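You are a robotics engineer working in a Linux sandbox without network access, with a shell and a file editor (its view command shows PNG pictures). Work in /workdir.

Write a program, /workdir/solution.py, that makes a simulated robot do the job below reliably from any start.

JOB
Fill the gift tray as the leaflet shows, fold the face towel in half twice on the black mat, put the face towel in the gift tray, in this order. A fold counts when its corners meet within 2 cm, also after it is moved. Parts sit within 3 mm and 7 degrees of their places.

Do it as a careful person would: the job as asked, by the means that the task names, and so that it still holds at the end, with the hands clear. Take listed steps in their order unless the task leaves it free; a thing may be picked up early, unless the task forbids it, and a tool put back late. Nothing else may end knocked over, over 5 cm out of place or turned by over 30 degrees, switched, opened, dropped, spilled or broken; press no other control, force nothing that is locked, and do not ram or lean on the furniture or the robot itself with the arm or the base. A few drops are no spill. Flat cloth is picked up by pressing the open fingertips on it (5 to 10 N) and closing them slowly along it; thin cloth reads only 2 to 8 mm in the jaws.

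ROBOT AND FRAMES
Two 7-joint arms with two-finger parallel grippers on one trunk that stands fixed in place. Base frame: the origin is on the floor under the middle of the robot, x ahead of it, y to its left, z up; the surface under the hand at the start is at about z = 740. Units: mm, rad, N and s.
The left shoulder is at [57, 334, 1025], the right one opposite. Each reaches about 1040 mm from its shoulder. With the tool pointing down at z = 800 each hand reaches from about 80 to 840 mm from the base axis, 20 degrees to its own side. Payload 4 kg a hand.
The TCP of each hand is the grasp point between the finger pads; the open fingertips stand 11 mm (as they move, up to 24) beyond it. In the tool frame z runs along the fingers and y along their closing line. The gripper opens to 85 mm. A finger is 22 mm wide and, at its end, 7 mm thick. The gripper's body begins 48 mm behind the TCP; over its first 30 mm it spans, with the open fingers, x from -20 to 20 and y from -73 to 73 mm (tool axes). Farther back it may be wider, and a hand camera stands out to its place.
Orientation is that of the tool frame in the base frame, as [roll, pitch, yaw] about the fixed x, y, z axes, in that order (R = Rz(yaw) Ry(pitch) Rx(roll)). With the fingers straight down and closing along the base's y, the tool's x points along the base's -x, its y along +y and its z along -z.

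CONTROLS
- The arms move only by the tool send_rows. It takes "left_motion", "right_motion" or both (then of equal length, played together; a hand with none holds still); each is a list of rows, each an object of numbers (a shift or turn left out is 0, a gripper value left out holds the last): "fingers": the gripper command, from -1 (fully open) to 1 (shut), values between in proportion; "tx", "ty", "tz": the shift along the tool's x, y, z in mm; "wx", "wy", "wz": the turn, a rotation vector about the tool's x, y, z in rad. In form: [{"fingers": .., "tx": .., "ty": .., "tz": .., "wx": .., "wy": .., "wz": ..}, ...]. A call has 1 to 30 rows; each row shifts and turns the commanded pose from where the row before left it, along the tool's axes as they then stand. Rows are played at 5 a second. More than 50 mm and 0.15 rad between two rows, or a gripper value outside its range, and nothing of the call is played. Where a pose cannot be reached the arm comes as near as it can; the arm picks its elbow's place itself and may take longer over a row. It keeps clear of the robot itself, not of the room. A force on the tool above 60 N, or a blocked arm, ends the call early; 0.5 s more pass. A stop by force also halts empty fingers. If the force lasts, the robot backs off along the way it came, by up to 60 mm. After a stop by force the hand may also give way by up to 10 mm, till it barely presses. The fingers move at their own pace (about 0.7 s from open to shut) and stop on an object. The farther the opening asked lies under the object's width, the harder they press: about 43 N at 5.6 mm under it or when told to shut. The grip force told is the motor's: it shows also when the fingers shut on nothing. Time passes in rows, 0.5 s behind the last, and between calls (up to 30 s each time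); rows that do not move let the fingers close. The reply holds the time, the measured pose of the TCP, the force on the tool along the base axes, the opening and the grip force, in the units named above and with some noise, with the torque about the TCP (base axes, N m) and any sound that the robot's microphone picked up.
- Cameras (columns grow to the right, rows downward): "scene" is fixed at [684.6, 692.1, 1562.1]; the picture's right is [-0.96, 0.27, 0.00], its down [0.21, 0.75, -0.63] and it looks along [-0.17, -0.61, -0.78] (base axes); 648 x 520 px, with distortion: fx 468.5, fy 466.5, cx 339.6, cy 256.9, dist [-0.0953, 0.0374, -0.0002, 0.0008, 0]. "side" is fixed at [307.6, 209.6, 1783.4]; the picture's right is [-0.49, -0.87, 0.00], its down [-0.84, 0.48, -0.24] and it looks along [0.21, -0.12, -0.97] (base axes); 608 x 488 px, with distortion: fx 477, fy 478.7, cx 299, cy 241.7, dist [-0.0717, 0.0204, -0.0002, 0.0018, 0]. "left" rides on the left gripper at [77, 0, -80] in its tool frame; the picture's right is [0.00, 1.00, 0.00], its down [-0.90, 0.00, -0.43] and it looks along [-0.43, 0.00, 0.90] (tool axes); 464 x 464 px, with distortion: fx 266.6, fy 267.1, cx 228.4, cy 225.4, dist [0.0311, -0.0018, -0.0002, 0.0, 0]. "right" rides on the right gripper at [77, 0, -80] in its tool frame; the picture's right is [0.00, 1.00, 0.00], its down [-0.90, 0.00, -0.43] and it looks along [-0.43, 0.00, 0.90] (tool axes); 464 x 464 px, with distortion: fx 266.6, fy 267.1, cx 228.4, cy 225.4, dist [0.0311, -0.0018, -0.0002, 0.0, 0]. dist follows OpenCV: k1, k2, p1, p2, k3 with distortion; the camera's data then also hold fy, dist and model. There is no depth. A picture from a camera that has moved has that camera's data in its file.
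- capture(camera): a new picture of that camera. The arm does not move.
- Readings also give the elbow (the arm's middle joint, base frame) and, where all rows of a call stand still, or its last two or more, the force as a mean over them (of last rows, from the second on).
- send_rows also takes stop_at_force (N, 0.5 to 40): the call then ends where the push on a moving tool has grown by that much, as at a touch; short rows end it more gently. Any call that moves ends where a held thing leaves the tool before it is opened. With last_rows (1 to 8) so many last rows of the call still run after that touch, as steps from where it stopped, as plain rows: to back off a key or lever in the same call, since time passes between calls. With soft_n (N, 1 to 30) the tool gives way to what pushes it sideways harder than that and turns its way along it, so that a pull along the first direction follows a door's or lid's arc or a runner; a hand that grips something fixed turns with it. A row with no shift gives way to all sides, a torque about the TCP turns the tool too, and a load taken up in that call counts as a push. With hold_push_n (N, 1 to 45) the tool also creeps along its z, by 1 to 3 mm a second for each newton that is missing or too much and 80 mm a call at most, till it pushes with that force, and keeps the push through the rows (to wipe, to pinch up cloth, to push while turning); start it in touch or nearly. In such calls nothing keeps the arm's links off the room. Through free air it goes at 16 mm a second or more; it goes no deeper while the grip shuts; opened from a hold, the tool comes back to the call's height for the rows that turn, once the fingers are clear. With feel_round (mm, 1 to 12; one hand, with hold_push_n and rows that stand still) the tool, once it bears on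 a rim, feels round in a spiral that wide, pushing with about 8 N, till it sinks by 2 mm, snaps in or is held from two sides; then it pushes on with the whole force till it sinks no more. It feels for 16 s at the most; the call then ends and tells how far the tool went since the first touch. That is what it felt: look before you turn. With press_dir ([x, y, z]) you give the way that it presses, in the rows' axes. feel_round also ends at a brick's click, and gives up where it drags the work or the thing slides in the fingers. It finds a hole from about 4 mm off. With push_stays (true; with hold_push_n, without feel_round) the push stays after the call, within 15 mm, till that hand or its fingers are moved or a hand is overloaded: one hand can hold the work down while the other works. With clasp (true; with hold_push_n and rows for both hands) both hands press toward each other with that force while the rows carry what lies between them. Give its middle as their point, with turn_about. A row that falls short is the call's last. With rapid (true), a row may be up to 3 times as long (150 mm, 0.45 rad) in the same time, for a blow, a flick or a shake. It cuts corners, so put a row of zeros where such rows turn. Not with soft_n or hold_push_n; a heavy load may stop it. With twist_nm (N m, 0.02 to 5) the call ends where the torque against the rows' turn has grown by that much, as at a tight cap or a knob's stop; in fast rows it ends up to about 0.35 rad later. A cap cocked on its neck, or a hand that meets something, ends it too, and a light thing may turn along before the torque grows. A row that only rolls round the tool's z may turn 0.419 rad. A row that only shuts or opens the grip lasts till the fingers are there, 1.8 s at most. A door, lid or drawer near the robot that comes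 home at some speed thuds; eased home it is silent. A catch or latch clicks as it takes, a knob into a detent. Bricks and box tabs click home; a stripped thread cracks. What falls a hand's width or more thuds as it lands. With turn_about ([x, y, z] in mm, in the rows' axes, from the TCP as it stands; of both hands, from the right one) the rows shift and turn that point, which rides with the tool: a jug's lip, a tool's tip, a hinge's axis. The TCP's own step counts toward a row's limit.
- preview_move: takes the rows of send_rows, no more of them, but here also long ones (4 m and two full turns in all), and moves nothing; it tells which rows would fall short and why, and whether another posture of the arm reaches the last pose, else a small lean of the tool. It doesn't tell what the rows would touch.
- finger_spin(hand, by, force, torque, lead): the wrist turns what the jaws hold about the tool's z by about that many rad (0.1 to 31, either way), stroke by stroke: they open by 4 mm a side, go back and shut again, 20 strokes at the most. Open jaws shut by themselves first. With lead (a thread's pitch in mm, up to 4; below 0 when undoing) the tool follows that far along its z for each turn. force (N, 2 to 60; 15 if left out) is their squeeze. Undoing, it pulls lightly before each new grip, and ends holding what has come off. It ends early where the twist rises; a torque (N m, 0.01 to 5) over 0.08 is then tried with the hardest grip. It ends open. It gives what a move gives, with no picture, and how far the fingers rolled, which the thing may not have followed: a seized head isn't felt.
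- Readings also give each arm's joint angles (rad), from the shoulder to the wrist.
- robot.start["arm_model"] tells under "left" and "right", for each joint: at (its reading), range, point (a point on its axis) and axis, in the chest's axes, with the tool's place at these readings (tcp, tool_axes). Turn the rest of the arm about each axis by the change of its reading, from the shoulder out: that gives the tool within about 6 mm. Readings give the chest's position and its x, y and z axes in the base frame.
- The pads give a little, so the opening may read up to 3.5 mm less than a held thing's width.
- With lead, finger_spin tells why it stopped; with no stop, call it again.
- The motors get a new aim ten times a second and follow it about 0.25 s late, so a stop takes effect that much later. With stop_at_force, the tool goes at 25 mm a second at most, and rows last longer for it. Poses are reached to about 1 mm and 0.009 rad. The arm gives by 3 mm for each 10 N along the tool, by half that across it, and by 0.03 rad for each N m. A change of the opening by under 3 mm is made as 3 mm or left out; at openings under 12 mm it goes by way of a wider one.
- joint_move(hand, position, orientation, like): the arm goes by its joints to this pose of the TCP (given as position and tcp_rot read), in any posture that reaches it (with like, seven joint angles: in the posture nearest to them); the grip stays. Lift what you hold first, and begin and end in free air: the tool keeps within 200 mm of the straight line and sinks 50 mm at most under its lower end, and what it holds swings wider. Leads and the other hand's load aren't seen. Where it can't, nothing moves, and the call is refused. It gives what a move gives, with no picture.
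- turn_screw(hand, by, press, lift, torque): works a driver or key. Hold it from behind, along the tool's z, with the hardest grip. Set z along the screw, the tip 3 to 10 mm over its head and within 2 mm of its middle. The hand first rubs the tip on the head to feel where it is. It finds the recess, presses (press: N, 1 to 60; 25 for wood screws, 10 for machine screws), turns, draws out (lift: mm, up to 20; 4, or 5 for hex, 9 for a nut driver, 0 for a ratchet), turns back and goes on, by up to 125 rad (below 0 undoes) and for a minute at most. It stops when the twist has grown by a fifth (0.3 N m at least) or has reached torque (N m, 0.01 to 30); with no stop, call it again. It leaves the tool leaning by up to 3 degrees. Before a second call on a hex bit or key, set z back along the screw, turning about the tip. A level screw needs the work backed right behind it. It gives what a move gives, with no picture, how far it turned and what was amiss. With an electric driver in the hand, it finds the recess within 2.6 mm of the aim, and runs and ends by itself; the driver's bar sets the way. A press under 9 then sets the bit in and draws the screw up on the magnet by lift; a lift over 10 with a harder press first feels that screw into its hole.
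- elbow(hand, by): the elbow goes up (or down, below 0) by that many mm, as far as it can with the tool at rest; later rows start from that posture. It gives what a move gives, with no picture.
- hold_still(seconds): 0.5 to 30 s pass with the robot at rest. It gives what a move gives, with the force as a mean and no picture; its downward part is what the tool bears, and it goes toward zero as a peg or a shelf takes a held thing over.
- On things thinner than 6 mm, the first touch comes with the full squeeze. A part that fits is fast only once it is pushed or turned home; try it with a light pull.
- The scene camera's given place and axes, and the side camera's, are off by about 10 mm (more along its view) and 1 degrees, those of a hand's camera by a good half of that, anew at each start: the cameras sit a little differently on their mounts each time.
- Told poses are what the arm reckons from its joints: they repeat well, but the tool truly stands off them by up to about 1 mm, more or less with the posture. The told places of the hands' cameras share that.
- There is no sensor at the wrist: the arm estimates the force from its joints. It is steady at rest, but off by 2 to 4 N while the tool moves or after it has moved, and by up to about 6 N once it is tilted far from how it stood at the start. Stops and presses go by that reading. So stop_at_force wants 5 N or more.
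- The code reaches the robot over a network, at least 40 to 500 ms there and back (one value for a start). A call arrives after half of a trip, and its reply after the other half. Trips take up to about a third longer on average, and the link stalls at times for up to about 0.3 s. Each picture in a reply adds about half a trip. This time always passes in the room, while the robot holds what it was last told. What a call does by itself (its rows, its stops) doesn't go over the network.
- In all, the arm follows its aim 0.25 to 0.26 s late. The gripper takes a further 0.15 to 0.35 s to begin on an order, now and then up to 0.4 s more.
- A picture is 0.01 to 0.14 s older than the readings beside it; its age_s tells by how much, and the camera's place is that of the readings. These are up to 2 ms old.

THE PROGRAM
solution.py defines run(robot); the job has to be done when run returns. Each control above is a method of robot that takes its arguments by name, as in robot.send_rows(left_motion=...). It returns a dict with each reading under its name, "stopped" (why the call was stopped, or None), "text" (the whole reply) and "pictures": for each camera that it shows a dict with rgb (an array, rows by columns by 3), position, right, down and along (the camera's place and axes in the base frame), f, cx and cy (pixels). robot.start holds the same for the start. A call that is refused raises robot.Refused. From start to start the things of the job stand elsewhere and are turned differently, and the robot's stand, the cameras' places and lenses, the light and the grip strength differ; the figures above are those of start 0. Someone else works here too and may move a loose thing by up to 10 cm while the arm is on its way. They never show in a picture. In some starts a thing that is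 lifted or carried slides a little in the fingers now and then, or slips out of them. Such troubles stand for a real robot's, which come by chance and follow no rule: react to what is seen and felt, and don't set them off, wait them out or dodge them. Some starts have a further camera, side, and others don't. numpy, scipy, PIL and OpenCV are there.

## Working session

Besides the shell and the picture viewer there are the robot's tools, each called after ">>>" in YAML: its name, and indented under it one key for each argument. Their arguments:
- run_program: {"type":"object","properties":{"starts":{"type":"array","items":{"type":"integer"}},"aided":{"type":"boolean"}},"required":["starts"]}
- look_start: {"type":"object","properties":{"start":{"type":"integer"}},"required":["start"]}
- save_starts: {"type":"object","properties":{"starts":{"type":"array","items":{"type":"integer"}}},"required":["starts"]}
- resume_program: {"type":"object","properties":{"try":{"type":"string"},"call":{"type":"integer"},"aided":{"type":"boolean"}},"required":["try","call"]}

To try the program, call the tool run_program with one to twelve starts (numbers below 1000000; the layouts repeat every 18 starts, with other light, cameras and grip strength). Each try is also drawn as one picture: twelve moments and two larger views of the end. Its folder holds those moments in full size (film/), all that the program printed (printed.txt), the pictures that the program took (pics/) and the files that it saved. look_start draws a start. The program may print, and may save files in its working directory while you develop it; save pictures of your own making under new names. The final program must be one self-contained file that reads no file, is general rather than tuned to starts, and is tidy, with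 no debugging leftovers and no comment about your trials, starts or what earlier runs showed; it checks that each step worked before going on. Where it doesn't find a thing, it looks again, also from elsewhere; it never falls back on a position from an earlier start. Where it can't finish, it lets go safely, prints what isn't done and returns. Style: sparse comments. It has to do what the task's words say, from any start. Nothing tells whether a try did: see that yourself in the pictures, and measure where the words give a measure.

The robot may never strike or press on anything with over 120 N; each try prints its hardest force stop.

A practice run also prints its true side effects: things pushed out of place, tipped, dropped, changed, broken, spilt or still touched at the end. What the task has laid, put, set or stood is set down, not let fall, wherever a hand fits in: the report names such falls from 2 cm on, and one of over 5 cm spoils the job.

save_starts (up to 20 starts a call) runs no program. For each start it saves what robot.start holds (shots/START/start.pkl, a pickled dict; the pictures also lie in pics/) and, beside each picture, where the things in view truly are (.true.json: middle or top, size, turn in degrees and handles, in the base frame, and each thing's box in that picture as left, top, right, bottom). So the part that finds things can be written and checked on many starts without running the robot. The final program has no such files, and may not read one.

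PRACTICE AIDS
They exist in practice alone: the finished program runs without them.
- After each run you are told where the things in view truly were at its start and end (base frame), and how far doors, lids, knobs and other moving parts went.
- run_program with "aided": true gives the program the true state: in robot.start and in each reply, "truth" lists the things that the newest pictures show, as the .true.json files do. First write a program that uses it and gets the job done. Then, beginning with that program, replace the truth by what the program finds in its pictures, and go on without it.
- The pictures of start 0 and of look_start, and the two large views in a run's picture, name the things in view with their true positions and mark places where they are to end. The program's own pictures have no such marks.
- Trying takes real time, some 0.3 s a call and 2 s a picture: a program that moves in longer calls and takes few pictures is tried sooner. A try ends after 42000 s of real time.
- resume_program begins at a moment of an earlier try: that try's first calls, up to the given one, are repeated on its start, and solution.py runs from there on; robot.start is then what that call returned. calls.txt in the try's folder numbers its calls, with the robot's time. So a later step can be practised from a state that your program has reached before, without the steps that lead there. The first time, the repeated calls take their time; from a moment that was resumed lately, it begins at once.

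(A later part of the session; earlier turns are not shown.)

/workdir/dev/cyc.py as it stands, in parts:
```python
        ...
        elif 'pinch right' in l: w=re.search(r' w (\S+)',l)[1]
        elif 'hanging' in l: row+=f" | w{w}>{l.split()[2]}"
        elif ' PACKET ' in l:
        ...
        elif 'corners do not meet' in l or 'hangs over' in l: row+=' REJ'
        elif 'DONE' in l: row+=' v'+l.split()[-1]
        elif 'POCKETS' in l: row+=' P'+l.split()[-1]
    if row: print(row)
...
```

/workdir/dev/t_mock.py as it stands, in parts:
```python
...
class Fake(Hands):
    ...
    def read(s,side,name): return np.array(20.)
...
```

```bash
cd /workdir && python - <<'EOF'
s=open('dev/cyc.py').read()
s=s.replace("""        elif 'hanging' in l: row+=f" | w{w}>{l.split()[2]}\"""","""        elif '   lifted' in l: row+=f" | {'/'.join(str(int(x)) for x in eval(l[l.index('{'):]).values())} w{w}>{l.split()[2]}"
        elif 'hanging' in l: row+=f">{l.split()[2]}\"""").replace("""        elif 'DONE' in l: row+=' v'+l.split()[-1]\n""","""        elif 'face towel: it slipped' in l and row and 'bay' not in row and 'REJ' not in row: row+=' SLIP'\n""")
open('dev/cyc.py','w').write(s)
EOF
python dev/cyc.py 037
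```

```text
36 1148.2 360/123/126   3, -8  -4,-11 | 180/128/130   4, -8  -5, -9  -1, -5 =10 | 36/61/11 w13.3>12.2>11.2 | 175/133/130   9, -9   4, -6   5, -4 =13 bay-9 P5
36 1639.8 360/119/123   0, -5   3,-11 | 183/131/132   1, -4  -1, -8  -6,  5 =14 | 50/73/7 w15.3>13.9>12.9 | 173/134/130   2, -6   0, -5   2,  4 =10 bay-18
36 2124.4 361/123/125   4, -9  -1,-14 | 185/129/131   6, -8  -2, -9  -3,  2 =13 SLIP
37  711.6 367/124/129   3,-12  -4,-16 | 184/127/128   3,-10   1,-11   5, -1 =11 | 50/73/7 w14.8>12.9>12.5 | 163/127/129   0, -3  -4, -5  -1, -6 =6 REJ
37 1207.1 362/124/124   4, -2   6, -4 | 184/130/130  -1, -3   5, -9  -2,  6 =17 | 50/73/7 w14.4>13.7>12.5 | 167/132/132   3, -3   9, -7   5,  9 =16 REJ
37 1937.3 363/125/126   4,  2   2,-13 | 182/131/132   4,  1   2, -5  -4,  2 =9 | 50/73/7 w14.8>13.3>12.5 | 165/132/133   7,  0   5, -2   5,  0 =7 REJ
38  613.5 357/126/127   4, -2  -6, -5 | 181/128/128   3, -1   3, -6  -1,  9 =16 | 36/73/11 w12.7>11.9>11.9 | 178/126/132   7, -6   5, -7   8,  2 =9 bay-17 P5
38 1139.0 360/124/124   4, -7  -3, -9 | 181/130/128   3, -8   2,-11   1,  2 =13 | 50/61/7 w11.9>10.8>10.0 | 177/129/131  -3, -4  -5, -8  -8,  8 =15 bay-19
38 1729.8 358/127/128   6, -5  -8, -7 | 181/125/126   4, -4  -1, -9   1,  6 =15 | 36/61/7 w11.6>10.5>8.9 | 180/130/132   4, -8  -1,-12   4,  4 =17 bay-19
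40  618.1 359/123/136  -1,  2  19, -4 REJ
40  814.4 365/125/125   5, -7   3,-13 | 176/131/134   3, -7   4, -2   1,  0 =8 | 36/61/7 w14.4>13.7>13.1 | 172/135/136   3, -7   7, -8  -1, -9 =11 bay-17 P5
40 1197.7 366/126/125   9,-10   1,-15 SLIP
40 1220.6 361/126/124   9,-10  -2,-16 | 180/129/133   8, -8   0, -7   0, -3 =11 SLIP
40 1683.3 363/123/126   7, -9  -2,-18 | 179/130/133   4, -8   0, -7   3, -5 =9 | 50/73/11 w15.7>14.0>12.8 | 174/134/131   5, -6   5,-15   7,-15 =17 bay-17
42  563.9 362/126/128   8, -2  -3,-10 | 182/128/130   6, -3   0, -6  -1,  4 =10 | 36/73/7 w12.9>12.5>10.9 | 177/132/134  14, -6  10, -4  21, -1 =21 bay-13 P5
42 1070.6 364/125/125   4, -8   3,-13 | 182/131/133   4, -6   6, -8   1,  4 =13 | 50/61/11 w10.9>10.1>9.4 | 185/133/129   5,128  -3,130   7,115 =130 bay-17
42 1581.8 363/125/126  12, -5  -2,-11 | 180/131/131   7, -5   6, -6   2,  3 =10 | 36/61/11 w13.7>12.1>10.9 | 177/133/136   7, -8   9, -6  14, -3 =15 bay-16
42 2075.0 362/126/128   3, -4  -4, -9 | 184/127/129   1, -4   0,-11   1,  1 =12 | 50/73/7 w12.5>11.7>10.5 | 175/130/128   3, -4  -2, -2  12,  0 =14 bay-17
45  529.3 358/126/125  -1,  4   2, -2 | 176/130/128  -4,  4   5, -1  -1, 14 =17 | 50/73/7 w14.7>14.3>11.2 | 172/134/135 -15, -1  -3,-12   3, -2 =18 bay-15 P5
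45 1428.6 363/127/126   9, -6   3, -9 | 177/130/132   5, -5   4, -7   1, -3 =8 | 36/73/11 w13.6>12.8>11.2 | 168/133/130   4, 10   3, 11  10,  7 =12 REJ
46 1256.8 359/125/125   9, -4  -2, -9 | 181/129/128   3, -2   0, -8  -4,  6 =15 | 36/73/11 w13.9>12.7>12.0 | 178/132/128   7, -4   3,-15   4, -3 =16 bay-19 P5
46 1674.5 362/125/129   4, -7  -3,-14 | 184/127/131   2, -7  -2,-10  -2, -4 =10 | 50/61/7 w10.3>10.1>9.1 | 177/134/130   7,-10   4, -5   4, -3 =13 bay-21
46 2195.4 359/124/122   1, -4   3, -4 | 179/134/128  -2, -2  -6, -3 -12, 12 =17 | 36/61/7 w13.7>12.7>11.5 | 179/133/132  -2,  1  -5, -1  -9, 17 =19 bay-19
48  677.6 359/125/126   2, -6  -8, -8 | 183/125/125  -1, -5  -1,-11   2,  2 =13 | 36/61/7 w11.7>10.4>8.3 | 184/131/125   2, -9   4,-16   8,  1 =17 bay-20 P5
48 1211.2 362/125/126   6,-13  -6,-17 | 183/128/131   5,-12  -1,-12   3, -9 =13 | 50/73/11 w13.5>12.7>9.6 | 176/134/132 -25, -7 -29, -6 -25, -7 =30 bay-16
48 1598.9 362/127/125  13, -9  -3,-17 | 181/127/132  10, -9   0, -9   2, -3 =13 SLIP SLIP
49  571.8 360/124/128   3, -6  -7,-11 | 182/130/129   2, -5 -10,-10  -7, -1 =14 | 50/73/11 w14.8>13.3>12.2 | 174/133/135   1,  9 -10,  7   5,  8 =15 bay-19 P5
49 1003.1 362/124/127   5, -7  -7,-14 | 182/125/128   4, -8  -4, -9   1,  1 =11 | 36/73/7 w13.7>12.2>11.5 | 177/133/125   6, -5  -4, -3   6, -4 =10 bay-18
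49 1399.6 361/125/126   8, -9  -2,-13 | 179/127/131   7, -9  -6, -9  -4, -4 =13 | 50/61/11 w13.3>11.9>11.2 | 175/134/128   5, -8  -5, -4  -2, -2 =11 bay-21
49 1758.6 359/123/125   9, -4  -4,-15 | 181/130/130   5, -4  -9, -3  -8,  2 =14 | 36/61/11 w14.0>13.0>11.5 | 174/134/128   6, -8  -5, -6  -4, -5 =11 bay-20
49 2176.5 357/125/123   1,  0   7, -8 | 180/133/129  -2,  0  -5, -3 -13, 10 =16 | 50/73/7 w14.4>13.7>13.0
50  785.5 355/126/131  -1,  3  17, -3 | 183/134/133  -5,  6  10, -7 -12, 14 =30 | 36/73/7 w13.0>13.0>11.9 | 185/136/135  -2,  5  20, -9  -2,  8 =28 bay-9 P5
50 1480.8 361/124/128   8, -8  -8,-18 | 177/128/132   5, -8  -2,  0   6, -3 =11 | 50/61/11 w13.0>11.5>11.2 | 176/134/130   1, -5  -7,  8  11,  2 =19 bay-19
50 1964.3 362/125/125   8,-10  -1,-16 | 184/130/133   5,-10   2,-13   0, -6 =13 | 36/61/11 w10.8>10.1>8.6 | 185/133/128   7,-20   5,-19   3,-16 =21 bay-20
52  582.5 357/127/128  -7, -6 -12,-11 | 181/128/125  -8, -6  -9, -8  -2,  7 =17 | 36/61/11 w14.8>12.0>11.2 | 174/131/129  -5, -6  -4,  0   3, 17 =25 bay-23 P5
52  947.7 362/124/129   5,-12 -10,-19 | 175/130/133   4,-12   2, -5  11, -9 =14 | 50/73/7 w15.5>14.8>12.5 | 168/128/134 -20,  0 -23,  3 -15,  3 =23 REJ
52 1270.8 362/126/123  11,-10  -2,-17 | 178/127/131   8,-10  -4, -4  -3, -1 =14 | 50/73/7 w18.1>16.8>13.2 | 166/133/135   6, -6  -9, -6 -10, -6 =15 REJ
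52 1806.4 363/126/124  13,-10  -4,-12 | 181/128/130  10,-11   1,-12   2, -4 =15 | 50/73/7 w15.5>13.6>12.7 | 172/129/133   8,  5  -1,  3   2,  5 =10 bay-21
strip 38 median [[4.5, -6.5], [-2.0, -11.5]] sd [[4.2, 4.2], [6.2, 4.6]]
mat 36 median [[4.0, -6.0], [0.0, -8.0], [-0.5, 1.5]] sd [[3.9, 4.1], [4.4, 3.2], [4.9, 5.8]]
tray 32 median [[4.0, -5.5], [-1.0, -5.5], [4.0, 0.0]] sd [[8.1, 23.7], [9.1, 24.4], [8.7, 21.3]]
```

```bash
cd /workdir && tail -22 runs/037_start39/log.txt | cut -c1-230; tail -12 runs/037_start39/moves.txt | cut -c1-220
```

```text
 376.0 PRINT roll-on perfume: it slipped out of the fingers
 379.5 tray [ 521.63 -100.28  771.51    4.65   -0.      0.01] 0.8 err [-0.4 -0.3 -0.5] 0.3
 379.5   sighting 0.51 [489.67  22.63] err [-24.3  -1.4  -1.5] tilt 90
 395.9    stances 0.43/91@-177 0.57/90@2 0.16/90@136 0.17/95@-137 0.24/34@-180 0.32/89@-93 0.28/36@-117 0.62/90@3
 395.9 examine roll-on perfume [489.67  22.63] 0.62 [474.54  22.69 759.72   1.57  -1.57  -0.07] err [0.2 0.6 0.8] tilt 90
 395.9 relay roll-on perfume 137.87 ('right', array([510.01,  10.62, 784.33,   0.05,  -0.27,   0.49]), np.float64(0.0))
 418.6 measure right roll-on perfume 0.63 0.58 0.65 [474.3   21.9  761.34   1.57  -1.63  -0.1 ] err [-0.1  0.2 -0.1] tilt 90
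 427.6    took 20.8 36.3
 433.4    down [-0.06 -0.16 -2.56  0.    0.   -0.  ]
 440.2 tray [521.9  -99.93 771.51   4.65  -0.     0.01] 0.81 err [-0.1  0.1 -0.5] 0.3
 440.2   sighting 0.59 [375.11 157.27] err [-23.9   9.3   0. ] tilt 90
 456.3    stances 0.66/92@-20 0.38/88@159 0.02/93@-136 0.08/84@118 0.13/35@152 0.19/36@-147 0.20/75@76
 456.3 examine roll-on perfume [375.11 157.27] 0.66 [362.55 162.   754.32   1.18  -1.5    0.56] err [0.8 0.1 0. ] tilt 90
 456.3 relay roll-on perfume 52.22 ('left', array([398.29, 148.65, 769.94,   2.78,  -0.52,   0.19]), np.float64(-1.6030178594821654))
 481.0 measure left roll-on perfume 0.7 0.65 0.69 [362.33 162.4  753.04   1.18  -1.47   0.54] err [0.7 0.8 0.3] tilt 90
 491.5    took 22.0 36.1
 497.9 TEXT left hand out of reach, approached as far as the arm can: row 22 (row 22: the arm would meet the robot's body; short by 34.0 mm and 0.0 rad)
 497.9 PRINT roll-on perfume: the left hand fell short of its aim
 499.9 TEXT left hand out of reach, approached as far as the arm can: row 5 (row 5: the arm would meet the robot's body; short by 32.0 mm and 0.0 rad)
 501.8 TEXT left hand out of reach, approached as far as the arm can: row 5 (row 5: the arm would meet the robot's body; short by 33.0 mm and 0.0 rad)
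 503.8 TEXT left hand out of reach, approached as far as the arm can: row 5 (row 5: the arm would meet the robot's body; short by 34.0 mm and 0.0 rad)
 503.8 PRINT Stopped: the left hand fell short of its aim. Not done: fill the gift tray; fold the face towel twice and put it in the gift tray; see that the gifts still sit in their pockets.
217 473.3 right [ 450.  -236.4 1059.3    0.     0.     0. ] miss [ 0.   -0.45 -0.7   0.    0.    0.  ] w 85.2 0.1 F [0.3, 0.6, -0.5] j7 2.772 {} 
218 476.9 left [389.7   94.4  912.7    1.38  -0.     0.01] miss [ 0.13  0.35 -2.3   0.   -0.    0.01] w 84.9 0.0 F [-1.4, 2.0, -0.2] j7 0.97 {} 
220 481.0 left [451.4  128.9  915.7    2.78   0.    -0.  ] miss [ 0.1   0.04  0.7  -0.    0.   -0.  ] w 84.9 0.1 F [-1.7, 0.5, 0.1] j7 -0.106 {} 
222 484.4 left [399.1  149.5  798.8    2.78  -0.52   0.2 ] miss [ 0.91  0.17  0.16 -0.   -0.    0.  ] w 42.5 0.2 F [-1.6, 1.9, 0.3] j7 -0.054 {} 
223 486.8 left [397.6  149.7  770.7    2.78  -0.51   0.19] miss [-0.59  0.37  0.51 -0.    0.01 -0.  ] w 42.5 0.1 F [-0.8, 1.6, -0.1] j7 -0.052 {'stop_at_force': 7} 
224 488.1 left [398.1  148.6  769.5    2.78  -0.52   0.2 ] miss [ 0.12 -0.86 -0.87 -0.   -0.    0.  ] w 42.5 0.1 F [-0.6, 2.0, 0.3] j7 -0.054 {} 
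225 489.4 left [398.1  149.1  770.2    2.78  -0.52   0.2 ] miss [-0.06  0.03  0.25 -0.   -0.    0.  ] w 42.5 0.0 F [-0.9, 1.6, 0.1] j7 -0.054 {} 
226 491.5 left [398.2  149.6  769.9    2.79  -0.52   0.19] miss [ 0.1   0.5  -0.3   0.01 -0.   -0.  ] w 22.0 36.1 F [-1.0, 1.0, 0.3] j7 -0.056 {} 
227 497.9 left [380.9  136.2  835.9    3.57   0.96   0.44] miss [-0.28  0.97 33.88 -0.    0.   -0.  ] w 22.0 35.2 F [-0.1, 0.2, -0.8] j7 -3.056 {} 
228 499.9 left [381.3  135.   833.5    3.57   0.96   0.44] miss [-0.15 -0.38 31.58 -0.    0.   -0.  ] w 22.0 36.2 F [-0.8, 0.2, -2.1] j7 -3.054 {} 
229 501.8 left [382.3  135.3  835.2    3.57   0.96   0.44] miss [ 0.85 -0.08 33.28  0.   -0.    0.  ] w 22.0 36.1 F [-0.7, 1.7, -1.0] j7 -3.051 {} 
230 503.8 left [380.9  135.5  836.1    3.57   0.96   0.44] miss [-0.56  0.15 34.18  0.   -0.    0.  ] w 22.0 35.9 F [-1.7, 0.7, -1.1] j7 -3.049 {} 
```

```bash
cd /workdir && cat dev/t_fin.py && python dev/t_fin.py 037
```

```text
# t_fin.py RUN [indices]: raw zoom of the picture that each tray inspection used
exec(open('/workdir/dev/lab.py').read())
import re
size=int(os.environ.get('SZ',300)); cols=int(os.environ.get('COLS',6)); span=int(os.environ.get('SPAN',115))
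ims=[]
for f in sorted(glob.glob(f'/workdir/runs/{sys.argv[1]}*/log.txt')):
    run=f.split('/')[-2]; S=None; laid=False
    for l in open(f):
        if '   laid' in l: laid=True
        if ' STRIP ' in l: laid=False
        if ' PACKET ' in l and laid==(os.environ.get('MAT') is None):
            S=S or shots(run); t=float(l.split()[0]); s=min((s for s in S if s['side']!='scene'),key=lambda s:abs(s['t']-t))
            v=view_of(s); o=Outline(v,np.array(s['hand'][:2]),758); ways,sz=o.axes(); left=ways[sz.argmax()]
            c=np.array(s['truth']['face towel']['own_corners']); left=left*np.sign((o.centre-c[:,:2].mean(0))@left); back=-across(left)
            g=np.linspace(-span,span,size); xy=o.box().mean(0)-g[None,:,None]*left-g[:,None,None]*back
            im=cv2.remap(cv2.imread(s['file']),v.project(flat(xy,758)).astype(np.float32),None,cv2.INTER_CUBIC)
            a=re.findall(r'\((-?\d+) (-?\d+) -?\d+\)',l)
            ims.append(tag(im,f"s{run.split('start')[1]} {t:.0f} "+' '.join(','.join(p) for p in a)))
if len(sys.argv)>2: ims=[ims[int(i)] for i in sys.argv[2:]]
sheet(ims,cols); print(len(ims))
32
```

View /workdir/view/a.png

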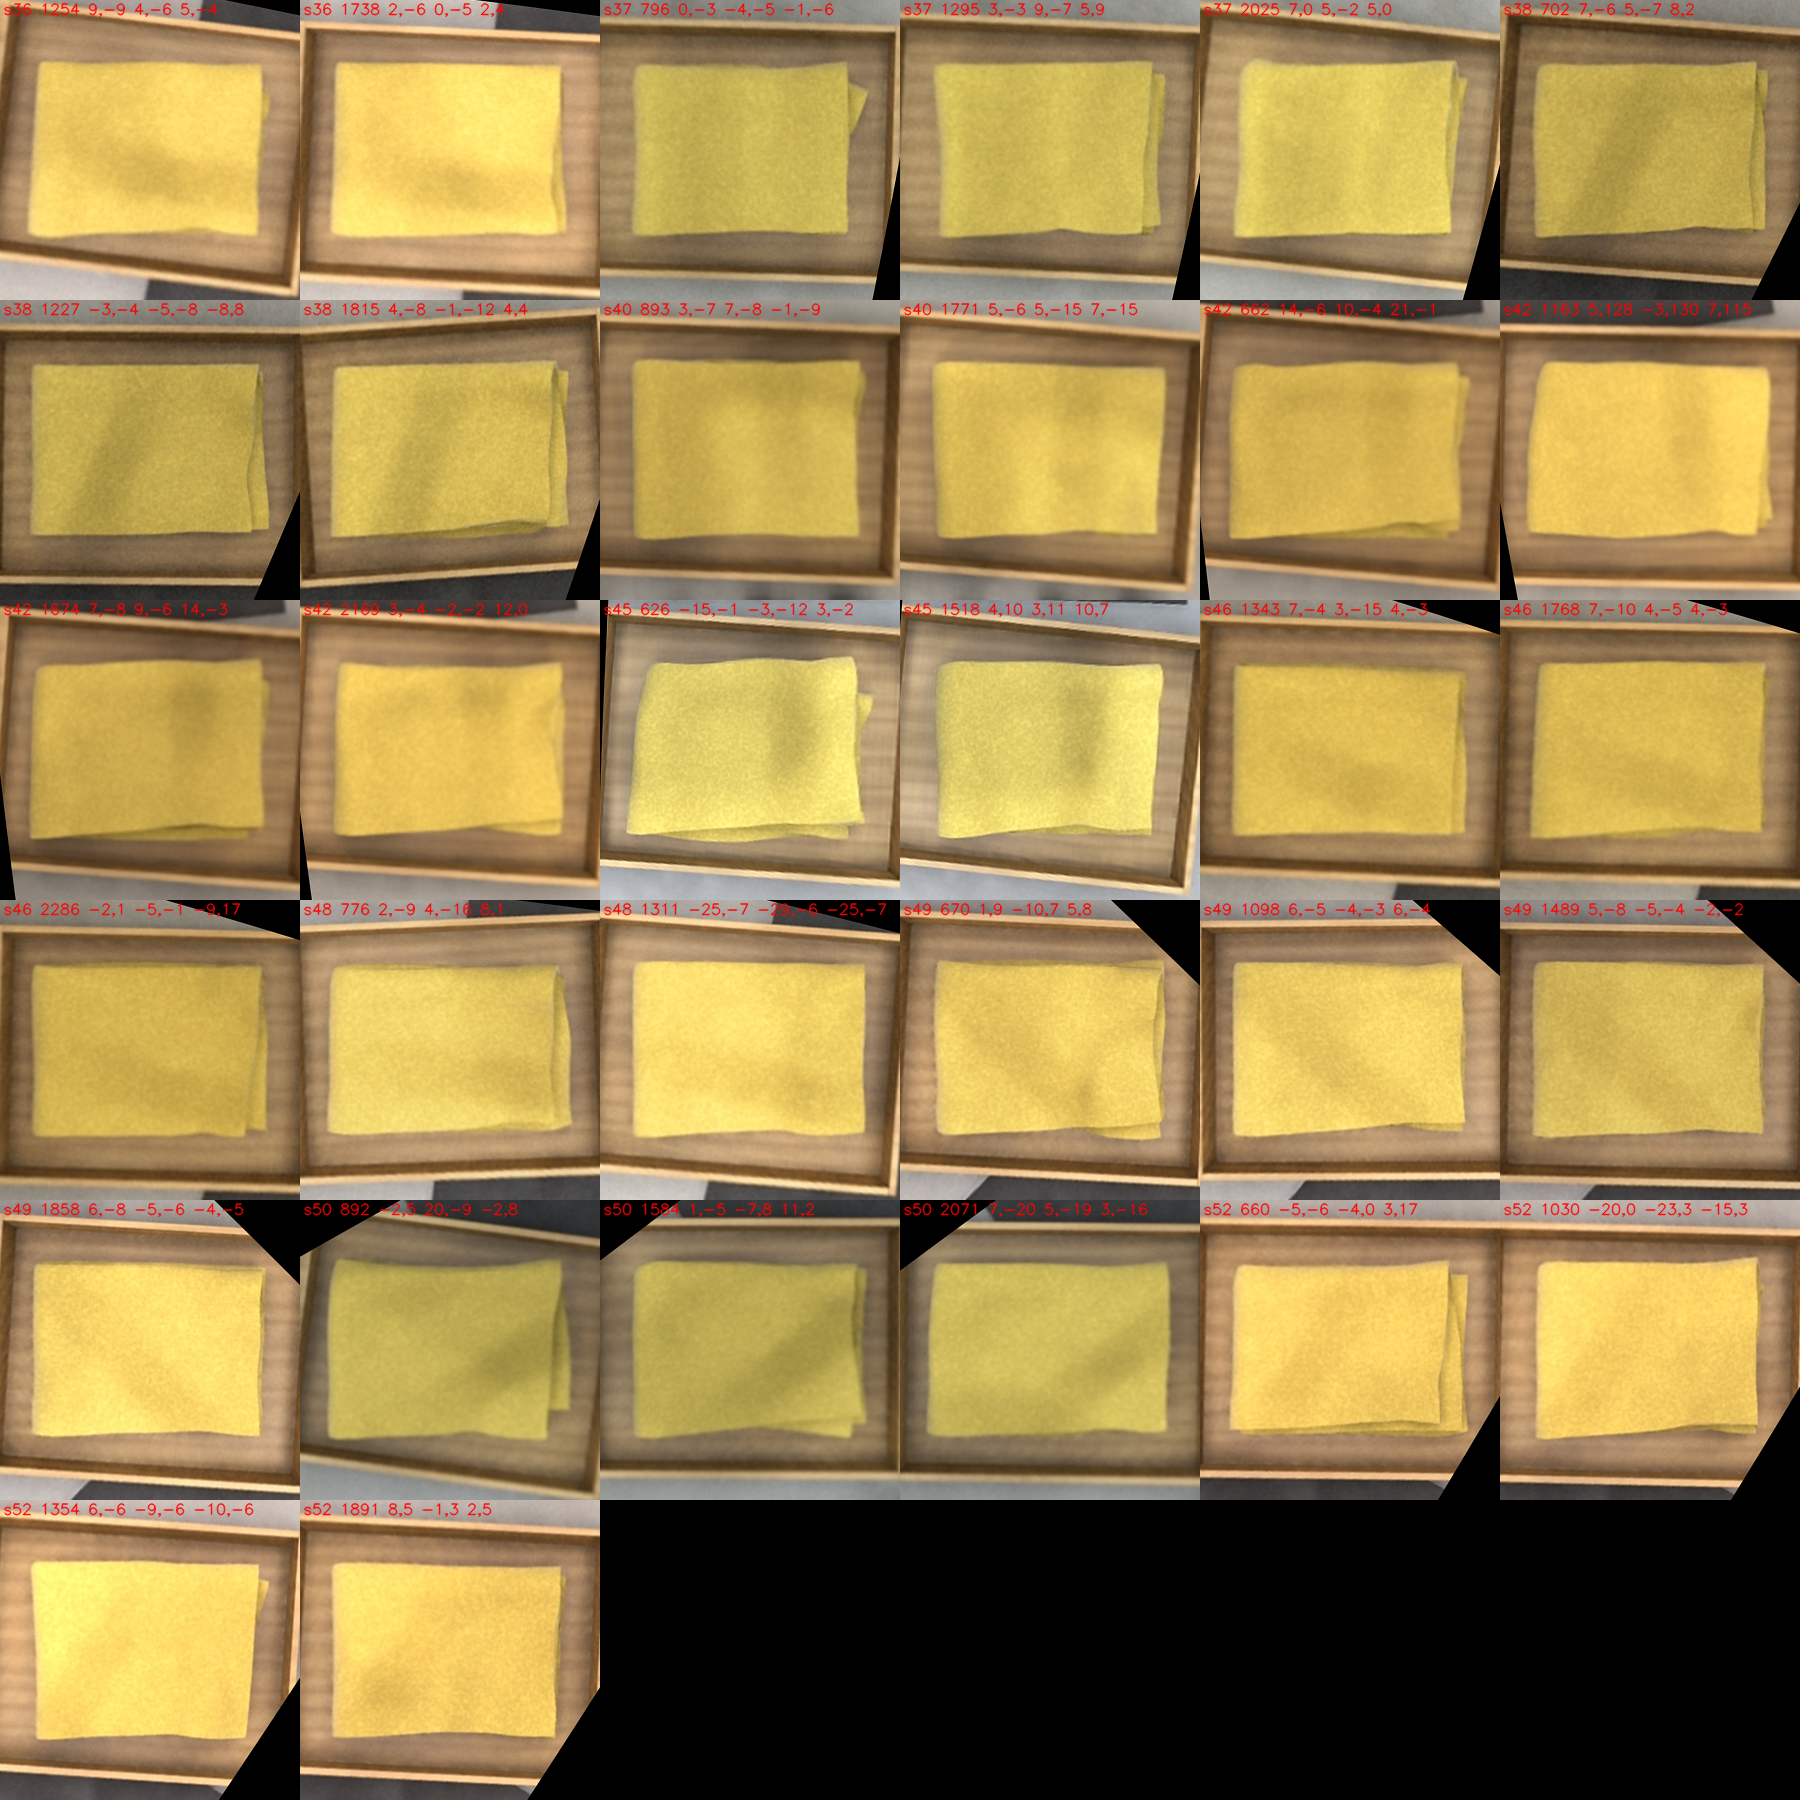

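```bash
cd /workdir && wc -l src/*.py && cat src/a_head.py src/d_hands.py
```

```text
  155 src/a_head.py
  207 src/b_view.py
  256 src/c_things.py
  162 src/d_hands.py
  279 src/e_room.py
  322 src/f_fill.py
  109 src/g_cloth.py
  339 src/h_towel.py
  189 src/i_fold.py
   16 src/z_run.py
 2034 total
"""Fill the gift tray, fold the face towel twice on the mat and lay it in the tray.

Lengths are in mm and angles in rad, in the base frame unless a comment says otherwise.
"""
from contextlib import suppress
from copy import copy
from dataclasses import dataclass, replace
from itertools import permutations, product

import cv2
import numpy as np
from scipy.ndimage import gaussian_filter1d, maximum_filter1d
from scipy.optimize import least_squares
from scipy.spatial.transform import Rotation

PI = np.pi
SIDES = ("left", "right")
SIGN = {"left": 1, "right": -1}
OTHER = {"left": "right", "right": "left"}

TABLE_Z = 740.0
MAT_Z = 742.0
MAT_SIZE = (340.0, 430.0)

# Tray frame: origin in the middle of its top, x towards the pockets.
TRAY_SIZE = (305.5, 192.0)
TRAY_HEIGHT = 30.0
BAY_X, BAY_SIZE = -31.8, (230.0, 181.7)
BAY_DEPTH = 25.0
POCKET_X, POCKET_DEPTH = 117.8, 17.5


class Trouble(Exception):
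    """A step that could not be done."""


class Slip(Trouble):
    """The held thing has left the fingers."""


class Unseen(Trouble):
    """A thing is not in the picture."""


def insist(action, *arguments):
    for _ in range(2):
        with suppress(Trouble):
            return action(*arguments)
    return action(*arguments)


def likeliest(options):
    return max(options, key=lambda option: option[0])


def cheapest(options):
    return min(options, key=lambda option: option[0], default=(np.inf, None))


# ---------------------------------------------------------------- geometry

def unit(v):
    v = np.asarray(v, float)
    return v / (np.linalg.norm(v, axis=-1, keepdims=True) + 1e-12)


def norm(v):
    return np.linalg.norm(v, axis=-1)


def heading(angle):
    return np.stack([np.cos(angle), np.sin(angle)], -1)


def angle_of(v):
    return np.arctan2(v[..., 1], v[..., 0])


def across(v):
    return np.stack([-v[..., 1], v[..., 0]], -1)


def wrap(angle, period=2 * PI):
    return (angle + period / 2) % period - period / 2


def pose(xy, z, yaw=0.0, tilt=(0.0, 0.0)):
    """Place, yaw about the vertical, then a tilt that swings the lower end towards `tilt`."""
    return np.array([xy[0], xy[1], z, yaw, tilt[0], tilt[1]], float)


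def turn_of(q):
    return (Rotation.from_rotvec([q[5], -q[4], 0]) * Rotation.from_rotvec([0, 0, q[3]])).as_matrix()


def pose_of(place, turn, near_yaw=0.0):
    tilt = -unit(turn[:2, 2]) * np.arccos(np.clip(turn[2, 2], -1, 1))
    x_axis = Rotation.from_rotvec([-tilt[1], tilt[0], 0]).apply(turn[:, 0])
    return np.r_[place, near_yaw + wrap(angle_of(x_axis) - near_yaw), tilt]


def to_base(q, points):
    return np.asarray(points, float) @ turn_of(q).T + q[:3]


def to_local(q, points):
    return (np.asarray(points, float) - q[:3]) @ turn_of(q)


def carried(q, hand, new_hand):
    """The pose of a held thing after the hand has moved."""
    turn = turn_of(new_hand) @ turn_of(hand).T
    return pose_of(new_hand[:3] + turn @ (q[:3] - hand[:3]), turn @ turn_of(q))


def raised(q, by):
    return q + [0, 0, by, 0, 0, 0]


def shifted(q, xy):
    return q + np.r_[xy, 0, 0, 0, 0]


def at_height(q, z):
    return raised(q, z - q[2])


def flat(xy, z=0.0):
    xy = np.asarray(xy, float)
    return np.concatenate([xy, np.broadcast_to(z, xy.shape[:-1])[..., None]], -1)


def rectangle(size, centre=(0, 0), step=6.0, inset=3.0):
    """Points along a rectangle's sides, with their outward normals."""
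    points, normals = [], []
    for axis, side in product((0, 1), (1, -1)):
        half = size[1 - axis] / 2 - inset
        normal = np.eye(2)[axis] * side
        along = np.linspace(-half, half, max(3, int(2 * half / step)))
        points.append(centre + normal * size[axis] / 2 + np.outer(along, across(normal)))
        normals.append(np.tile(normal, (len(along), 1)))
    return np.vstack(points), np.vstack(normals)


def circle(diameter, centre=(0, 0), count=28):
    normals = heading(np.arange(count) * 2 * PI / count)
    return centre + normals * diameter / 2, normals


def box_gap(q, size, xy):
    """Distance of points outside a level rectangle; below 0 inside."""
    ahead = heading(q[3])
    offset = np.asarray(xy, float) - q[:2]
    over = np.abs(np.stack([offset @ ahead, offset @ across(ahead)], -1)) - np.divide(size, 2)
    return norm(np.maximum(over, 0)) + np.minimum(over.max(-1), 0)


# ---------------------------------------------------------------- hands

# A hand's pose has z pointing back along the tool, the jaws closing along y and the camera towards -x.
TOOL_AXES = np.diag([-1.0, 1.0, -1.0])
ROW_KEYS = ("tx", "ty", "tz", "wx", "wy", "wz")
WRIST_LENGTH, NEAREST, REACH = 309.5, 265.0, 724.0
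WRIST_TURN = (0.1, 5.55)
OPEN = 85.0


def shoulder(side):
    return np.array([60.0, 330.0 * SIGN[side], 1025.0])


def azimuth(side, place):
    return angle_of(np.asarray(place)[:2] - shoulder(side)[:2])


def stretch(side, q):
    return norm(to_base(q, (0, 0, WRIST_LENGTH)) - shoulder(side))


def is_handy(side, place):
    """Whether an arm can work at a place without crossing the other."""
    return SIGN[side] * place[1] > -230


def leaned(side, q):
    """The pose, leaned outwards or inwards as far as it takes to reach it."""
    q = np.array(q, float)
    while not NEAREST < stretch(side, q) < REACH and norm(q[4:]) < 1.1:
        q[4:] += 0.01 * heading(azimuth(side, q)) * np.sign(stretch(side, q) - REACH + 1)
    return q


def wrist_yaws(side, place, yaw, period=2 * PI):
    """The yaws equal to this one that the wrist can take up at that place."""
    low, high = WRIST_TURN
    start = azimuth(side, place)
    return start + SIGN[side] * np.arange((SIGN[side] * (yaw - start) - low) % period + low, high, period)


def nearest_yaw(side, place, yaw):
    start = azimuth(side, place)
    return start + SIGN[side] * np.clip(SIGN[side] * (yaw - start), *WRIST_TURN)


def tip_length(opening):
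    """How far the fingertips stand beyond the TCP."""
    return np.sqrt(57.15 ** 2 - (opening / 2 - 5) ** 2) - 33.15


def gripper_points(opening):
    half, tip = opening / 2, tip_length(opening)
    slices = [(-tip, 11, half + 7), (15 - tip, 11, half + 10), (35 - tip, 12, half + 16), (30, 18, half / 2 + 44)]
    points = [(x * a, y * b, z) for z, x, outer in slices for y in (half, outer) for a in (-1, 0, 1) for b in (-1, 1)]
    points += product((-11, 0, 11), (-half / 2, 0, half / 2), [-tip])
    points += product((-22, 22), (-70, -45, -20, 0, 20, 45, 70), (48, 75))
    points += product((-100, -77, -55), (-22, 0, 22), (58, 100))
    return np.vstack([points] + [flat(circle(width, count=12)[0], z) for width, z in ((100, 85), (110, 130), (170, 180))])


class Hands:
    def __init__(self, robot):
        self.robot, self.readings = robot, robot.start
        self.mount = {side: np.zeros(6) for side in SIDES}
        self.gain = {}

    def read(self, side, name):
        return np.array(self.readings[f"{side}_{name}"], float)

    def width(self, side):
        return float(self.read(side, "grip_width"))

    def holds(self, side):
        return self.width(side) > 1.5 and self.read(side, "grip_force") > 3

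    def pose(self, side):
        place = self.read(side, "position")
        turn = Rotation.from_euler("xyz", self.read(side, "tcp_rot")).as_matrix() @ TOOL_AXES
        roll = 2.9 - self.read(side, "joint angles")[6]
        return pose_of(place, turn, azimuth(side, place) + SIGN[side] * roll)

    def rows(self, side, path, widths):
        rows = []
        for before, after in zip([self.pose(side)] + path, path):
            axes = turn_of(before) @ TOOL_AXES
            turn = Rotation.from_matrix(axes.T @ turn_of(after) @ TOOL_AXES).as_rotvec()
            rows.append(dict(zip(ROW_KEYS, np.r_[(after[:3] - before[:3]) @ axes, turn].tolist())))
        if widths is not None:
            for row, width in zip(rows, np.broadcast_to(widths, len(rows))):
                row["fingers"] = float(np.clip(1 - 2 * width / OPEN, -1, 1))
        return rows

    def play(self, paths, widths=None, slack=15.0, **options):
        """Follow lists of poses together. True if a touch ended the move."""
        count = max(map(len, paths.values()))
        rows = {side: self.rows(side, path, (widths or {}).get(side)) for side, path in paths.items()}
        for first in range(0, count, 30):
            motions = {f"{side}_motion": rows[side][first:first + 30] for side in paths}
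            try:
                self.readings = self.robot.send_rows(**motions, **options)
            except self.robot.Refused as refusal:
                raise Trouble(refusal) from None
            log_call(self, paths, min(first + 30, count) - 1, options)  #D
            stopped = self.readings["stopped"]
            if stopped and "left the tool" in stopped:
                raise Slip("it slipped out of the fingers")
            if stopped and "stop_at_force" in options:
                return True
            if stopped and "feel_round" not in options:
                raise Trouble(stopped)
            for side, path in paths.items():
                miss = norm(self.pose(side)[:3] - path[min(first + 30, count) - 1][:3])
                if miss > slack and "hold_push_n" not in options:
                    raise Trouble(f"the {side} hand fell short of its aim")
        return False

    def paths(self, goals, step):
        """Straight lines through each hand's poses, which the hands pass at the same times."""
        paths = {side: [self.pose(side)] for side in goals}
        stops = {side: np.reshape(goals[side], (-1, 6)) for side in goals}
        for leg in range(max(map(len, stops.values()))):
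            gaps = {side: leaned(side, poses[min(leg, len(poses) - 1)]) - paths[side][-1] for side, poses in stops.items()}
            count = 1 + int(max(max(norm(gap[:3]) / step, (abs(gap[3]) + norm(gap[4:])) / 0.135) for gap in gaps.values()))
            for side, gap in gaps.items():
                paths[side] += list(paths[side][-1] + np.outer(np.arange(1, count + 1) / count, gap))
        return {side: path[1:] + path[-1:] for side, path in paths.items()}

    def move(self, goals, widths=None, step=42.0, **options):
        return self.play(self.paths(goals, step), widths, **options)

    def travel(self, goals, height, widths=None, slack=15.0):
        """Go to each hand's goal, no lower than `height` on the way across."""
        here = {side: self.pose(side) for side in goals}
        legs = [{side: at_height(q, max(q[2], height)) for side, q in ends.items()} for ends in (here, goals)] + [goals]
        if all(q[2] > height - 2 for q in goals.values()):
            del legs[1]
        if all(q[2] > height - 2 for q in here.values()):
            del legs[0]
        self.move({side: [leg[side] for leg in legs] for side in goals}, widths, slack=slack)

    def settle(self, side, goal):
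        for _ in range(3):
            miss = goal - self.pose(side)
            if norm(miss[:2]) < 0.4 and abs(miss[2]) < 1.5 and norm(miss[3:]) < 0.008:
                break
            self.move({side: goal - 0.35 * np.clip(miss, -1, 1) * [1, 1, 1, 0, 0, 0]}, step=15)

    def grip(self, widths, count=1, **options):
        ramps = {side: np.linspace(self.width(side), width, count + 1)[1:] for side, width in widths.items()}
        self.play({side: [self.pose(side)] * count for side in widths}, ramps, **options)

    def look(self, side):
        reply = self.robot.capture(camera=side)
        log_capture(self, side, reply)  #D
        taken = reply["pictures"][side], self.mount[side], self.width(side)
        if side not in self.gain:
            self.gain[side] = white_balance(View(*taken))
        return View(*taken, self.gain[side])
```

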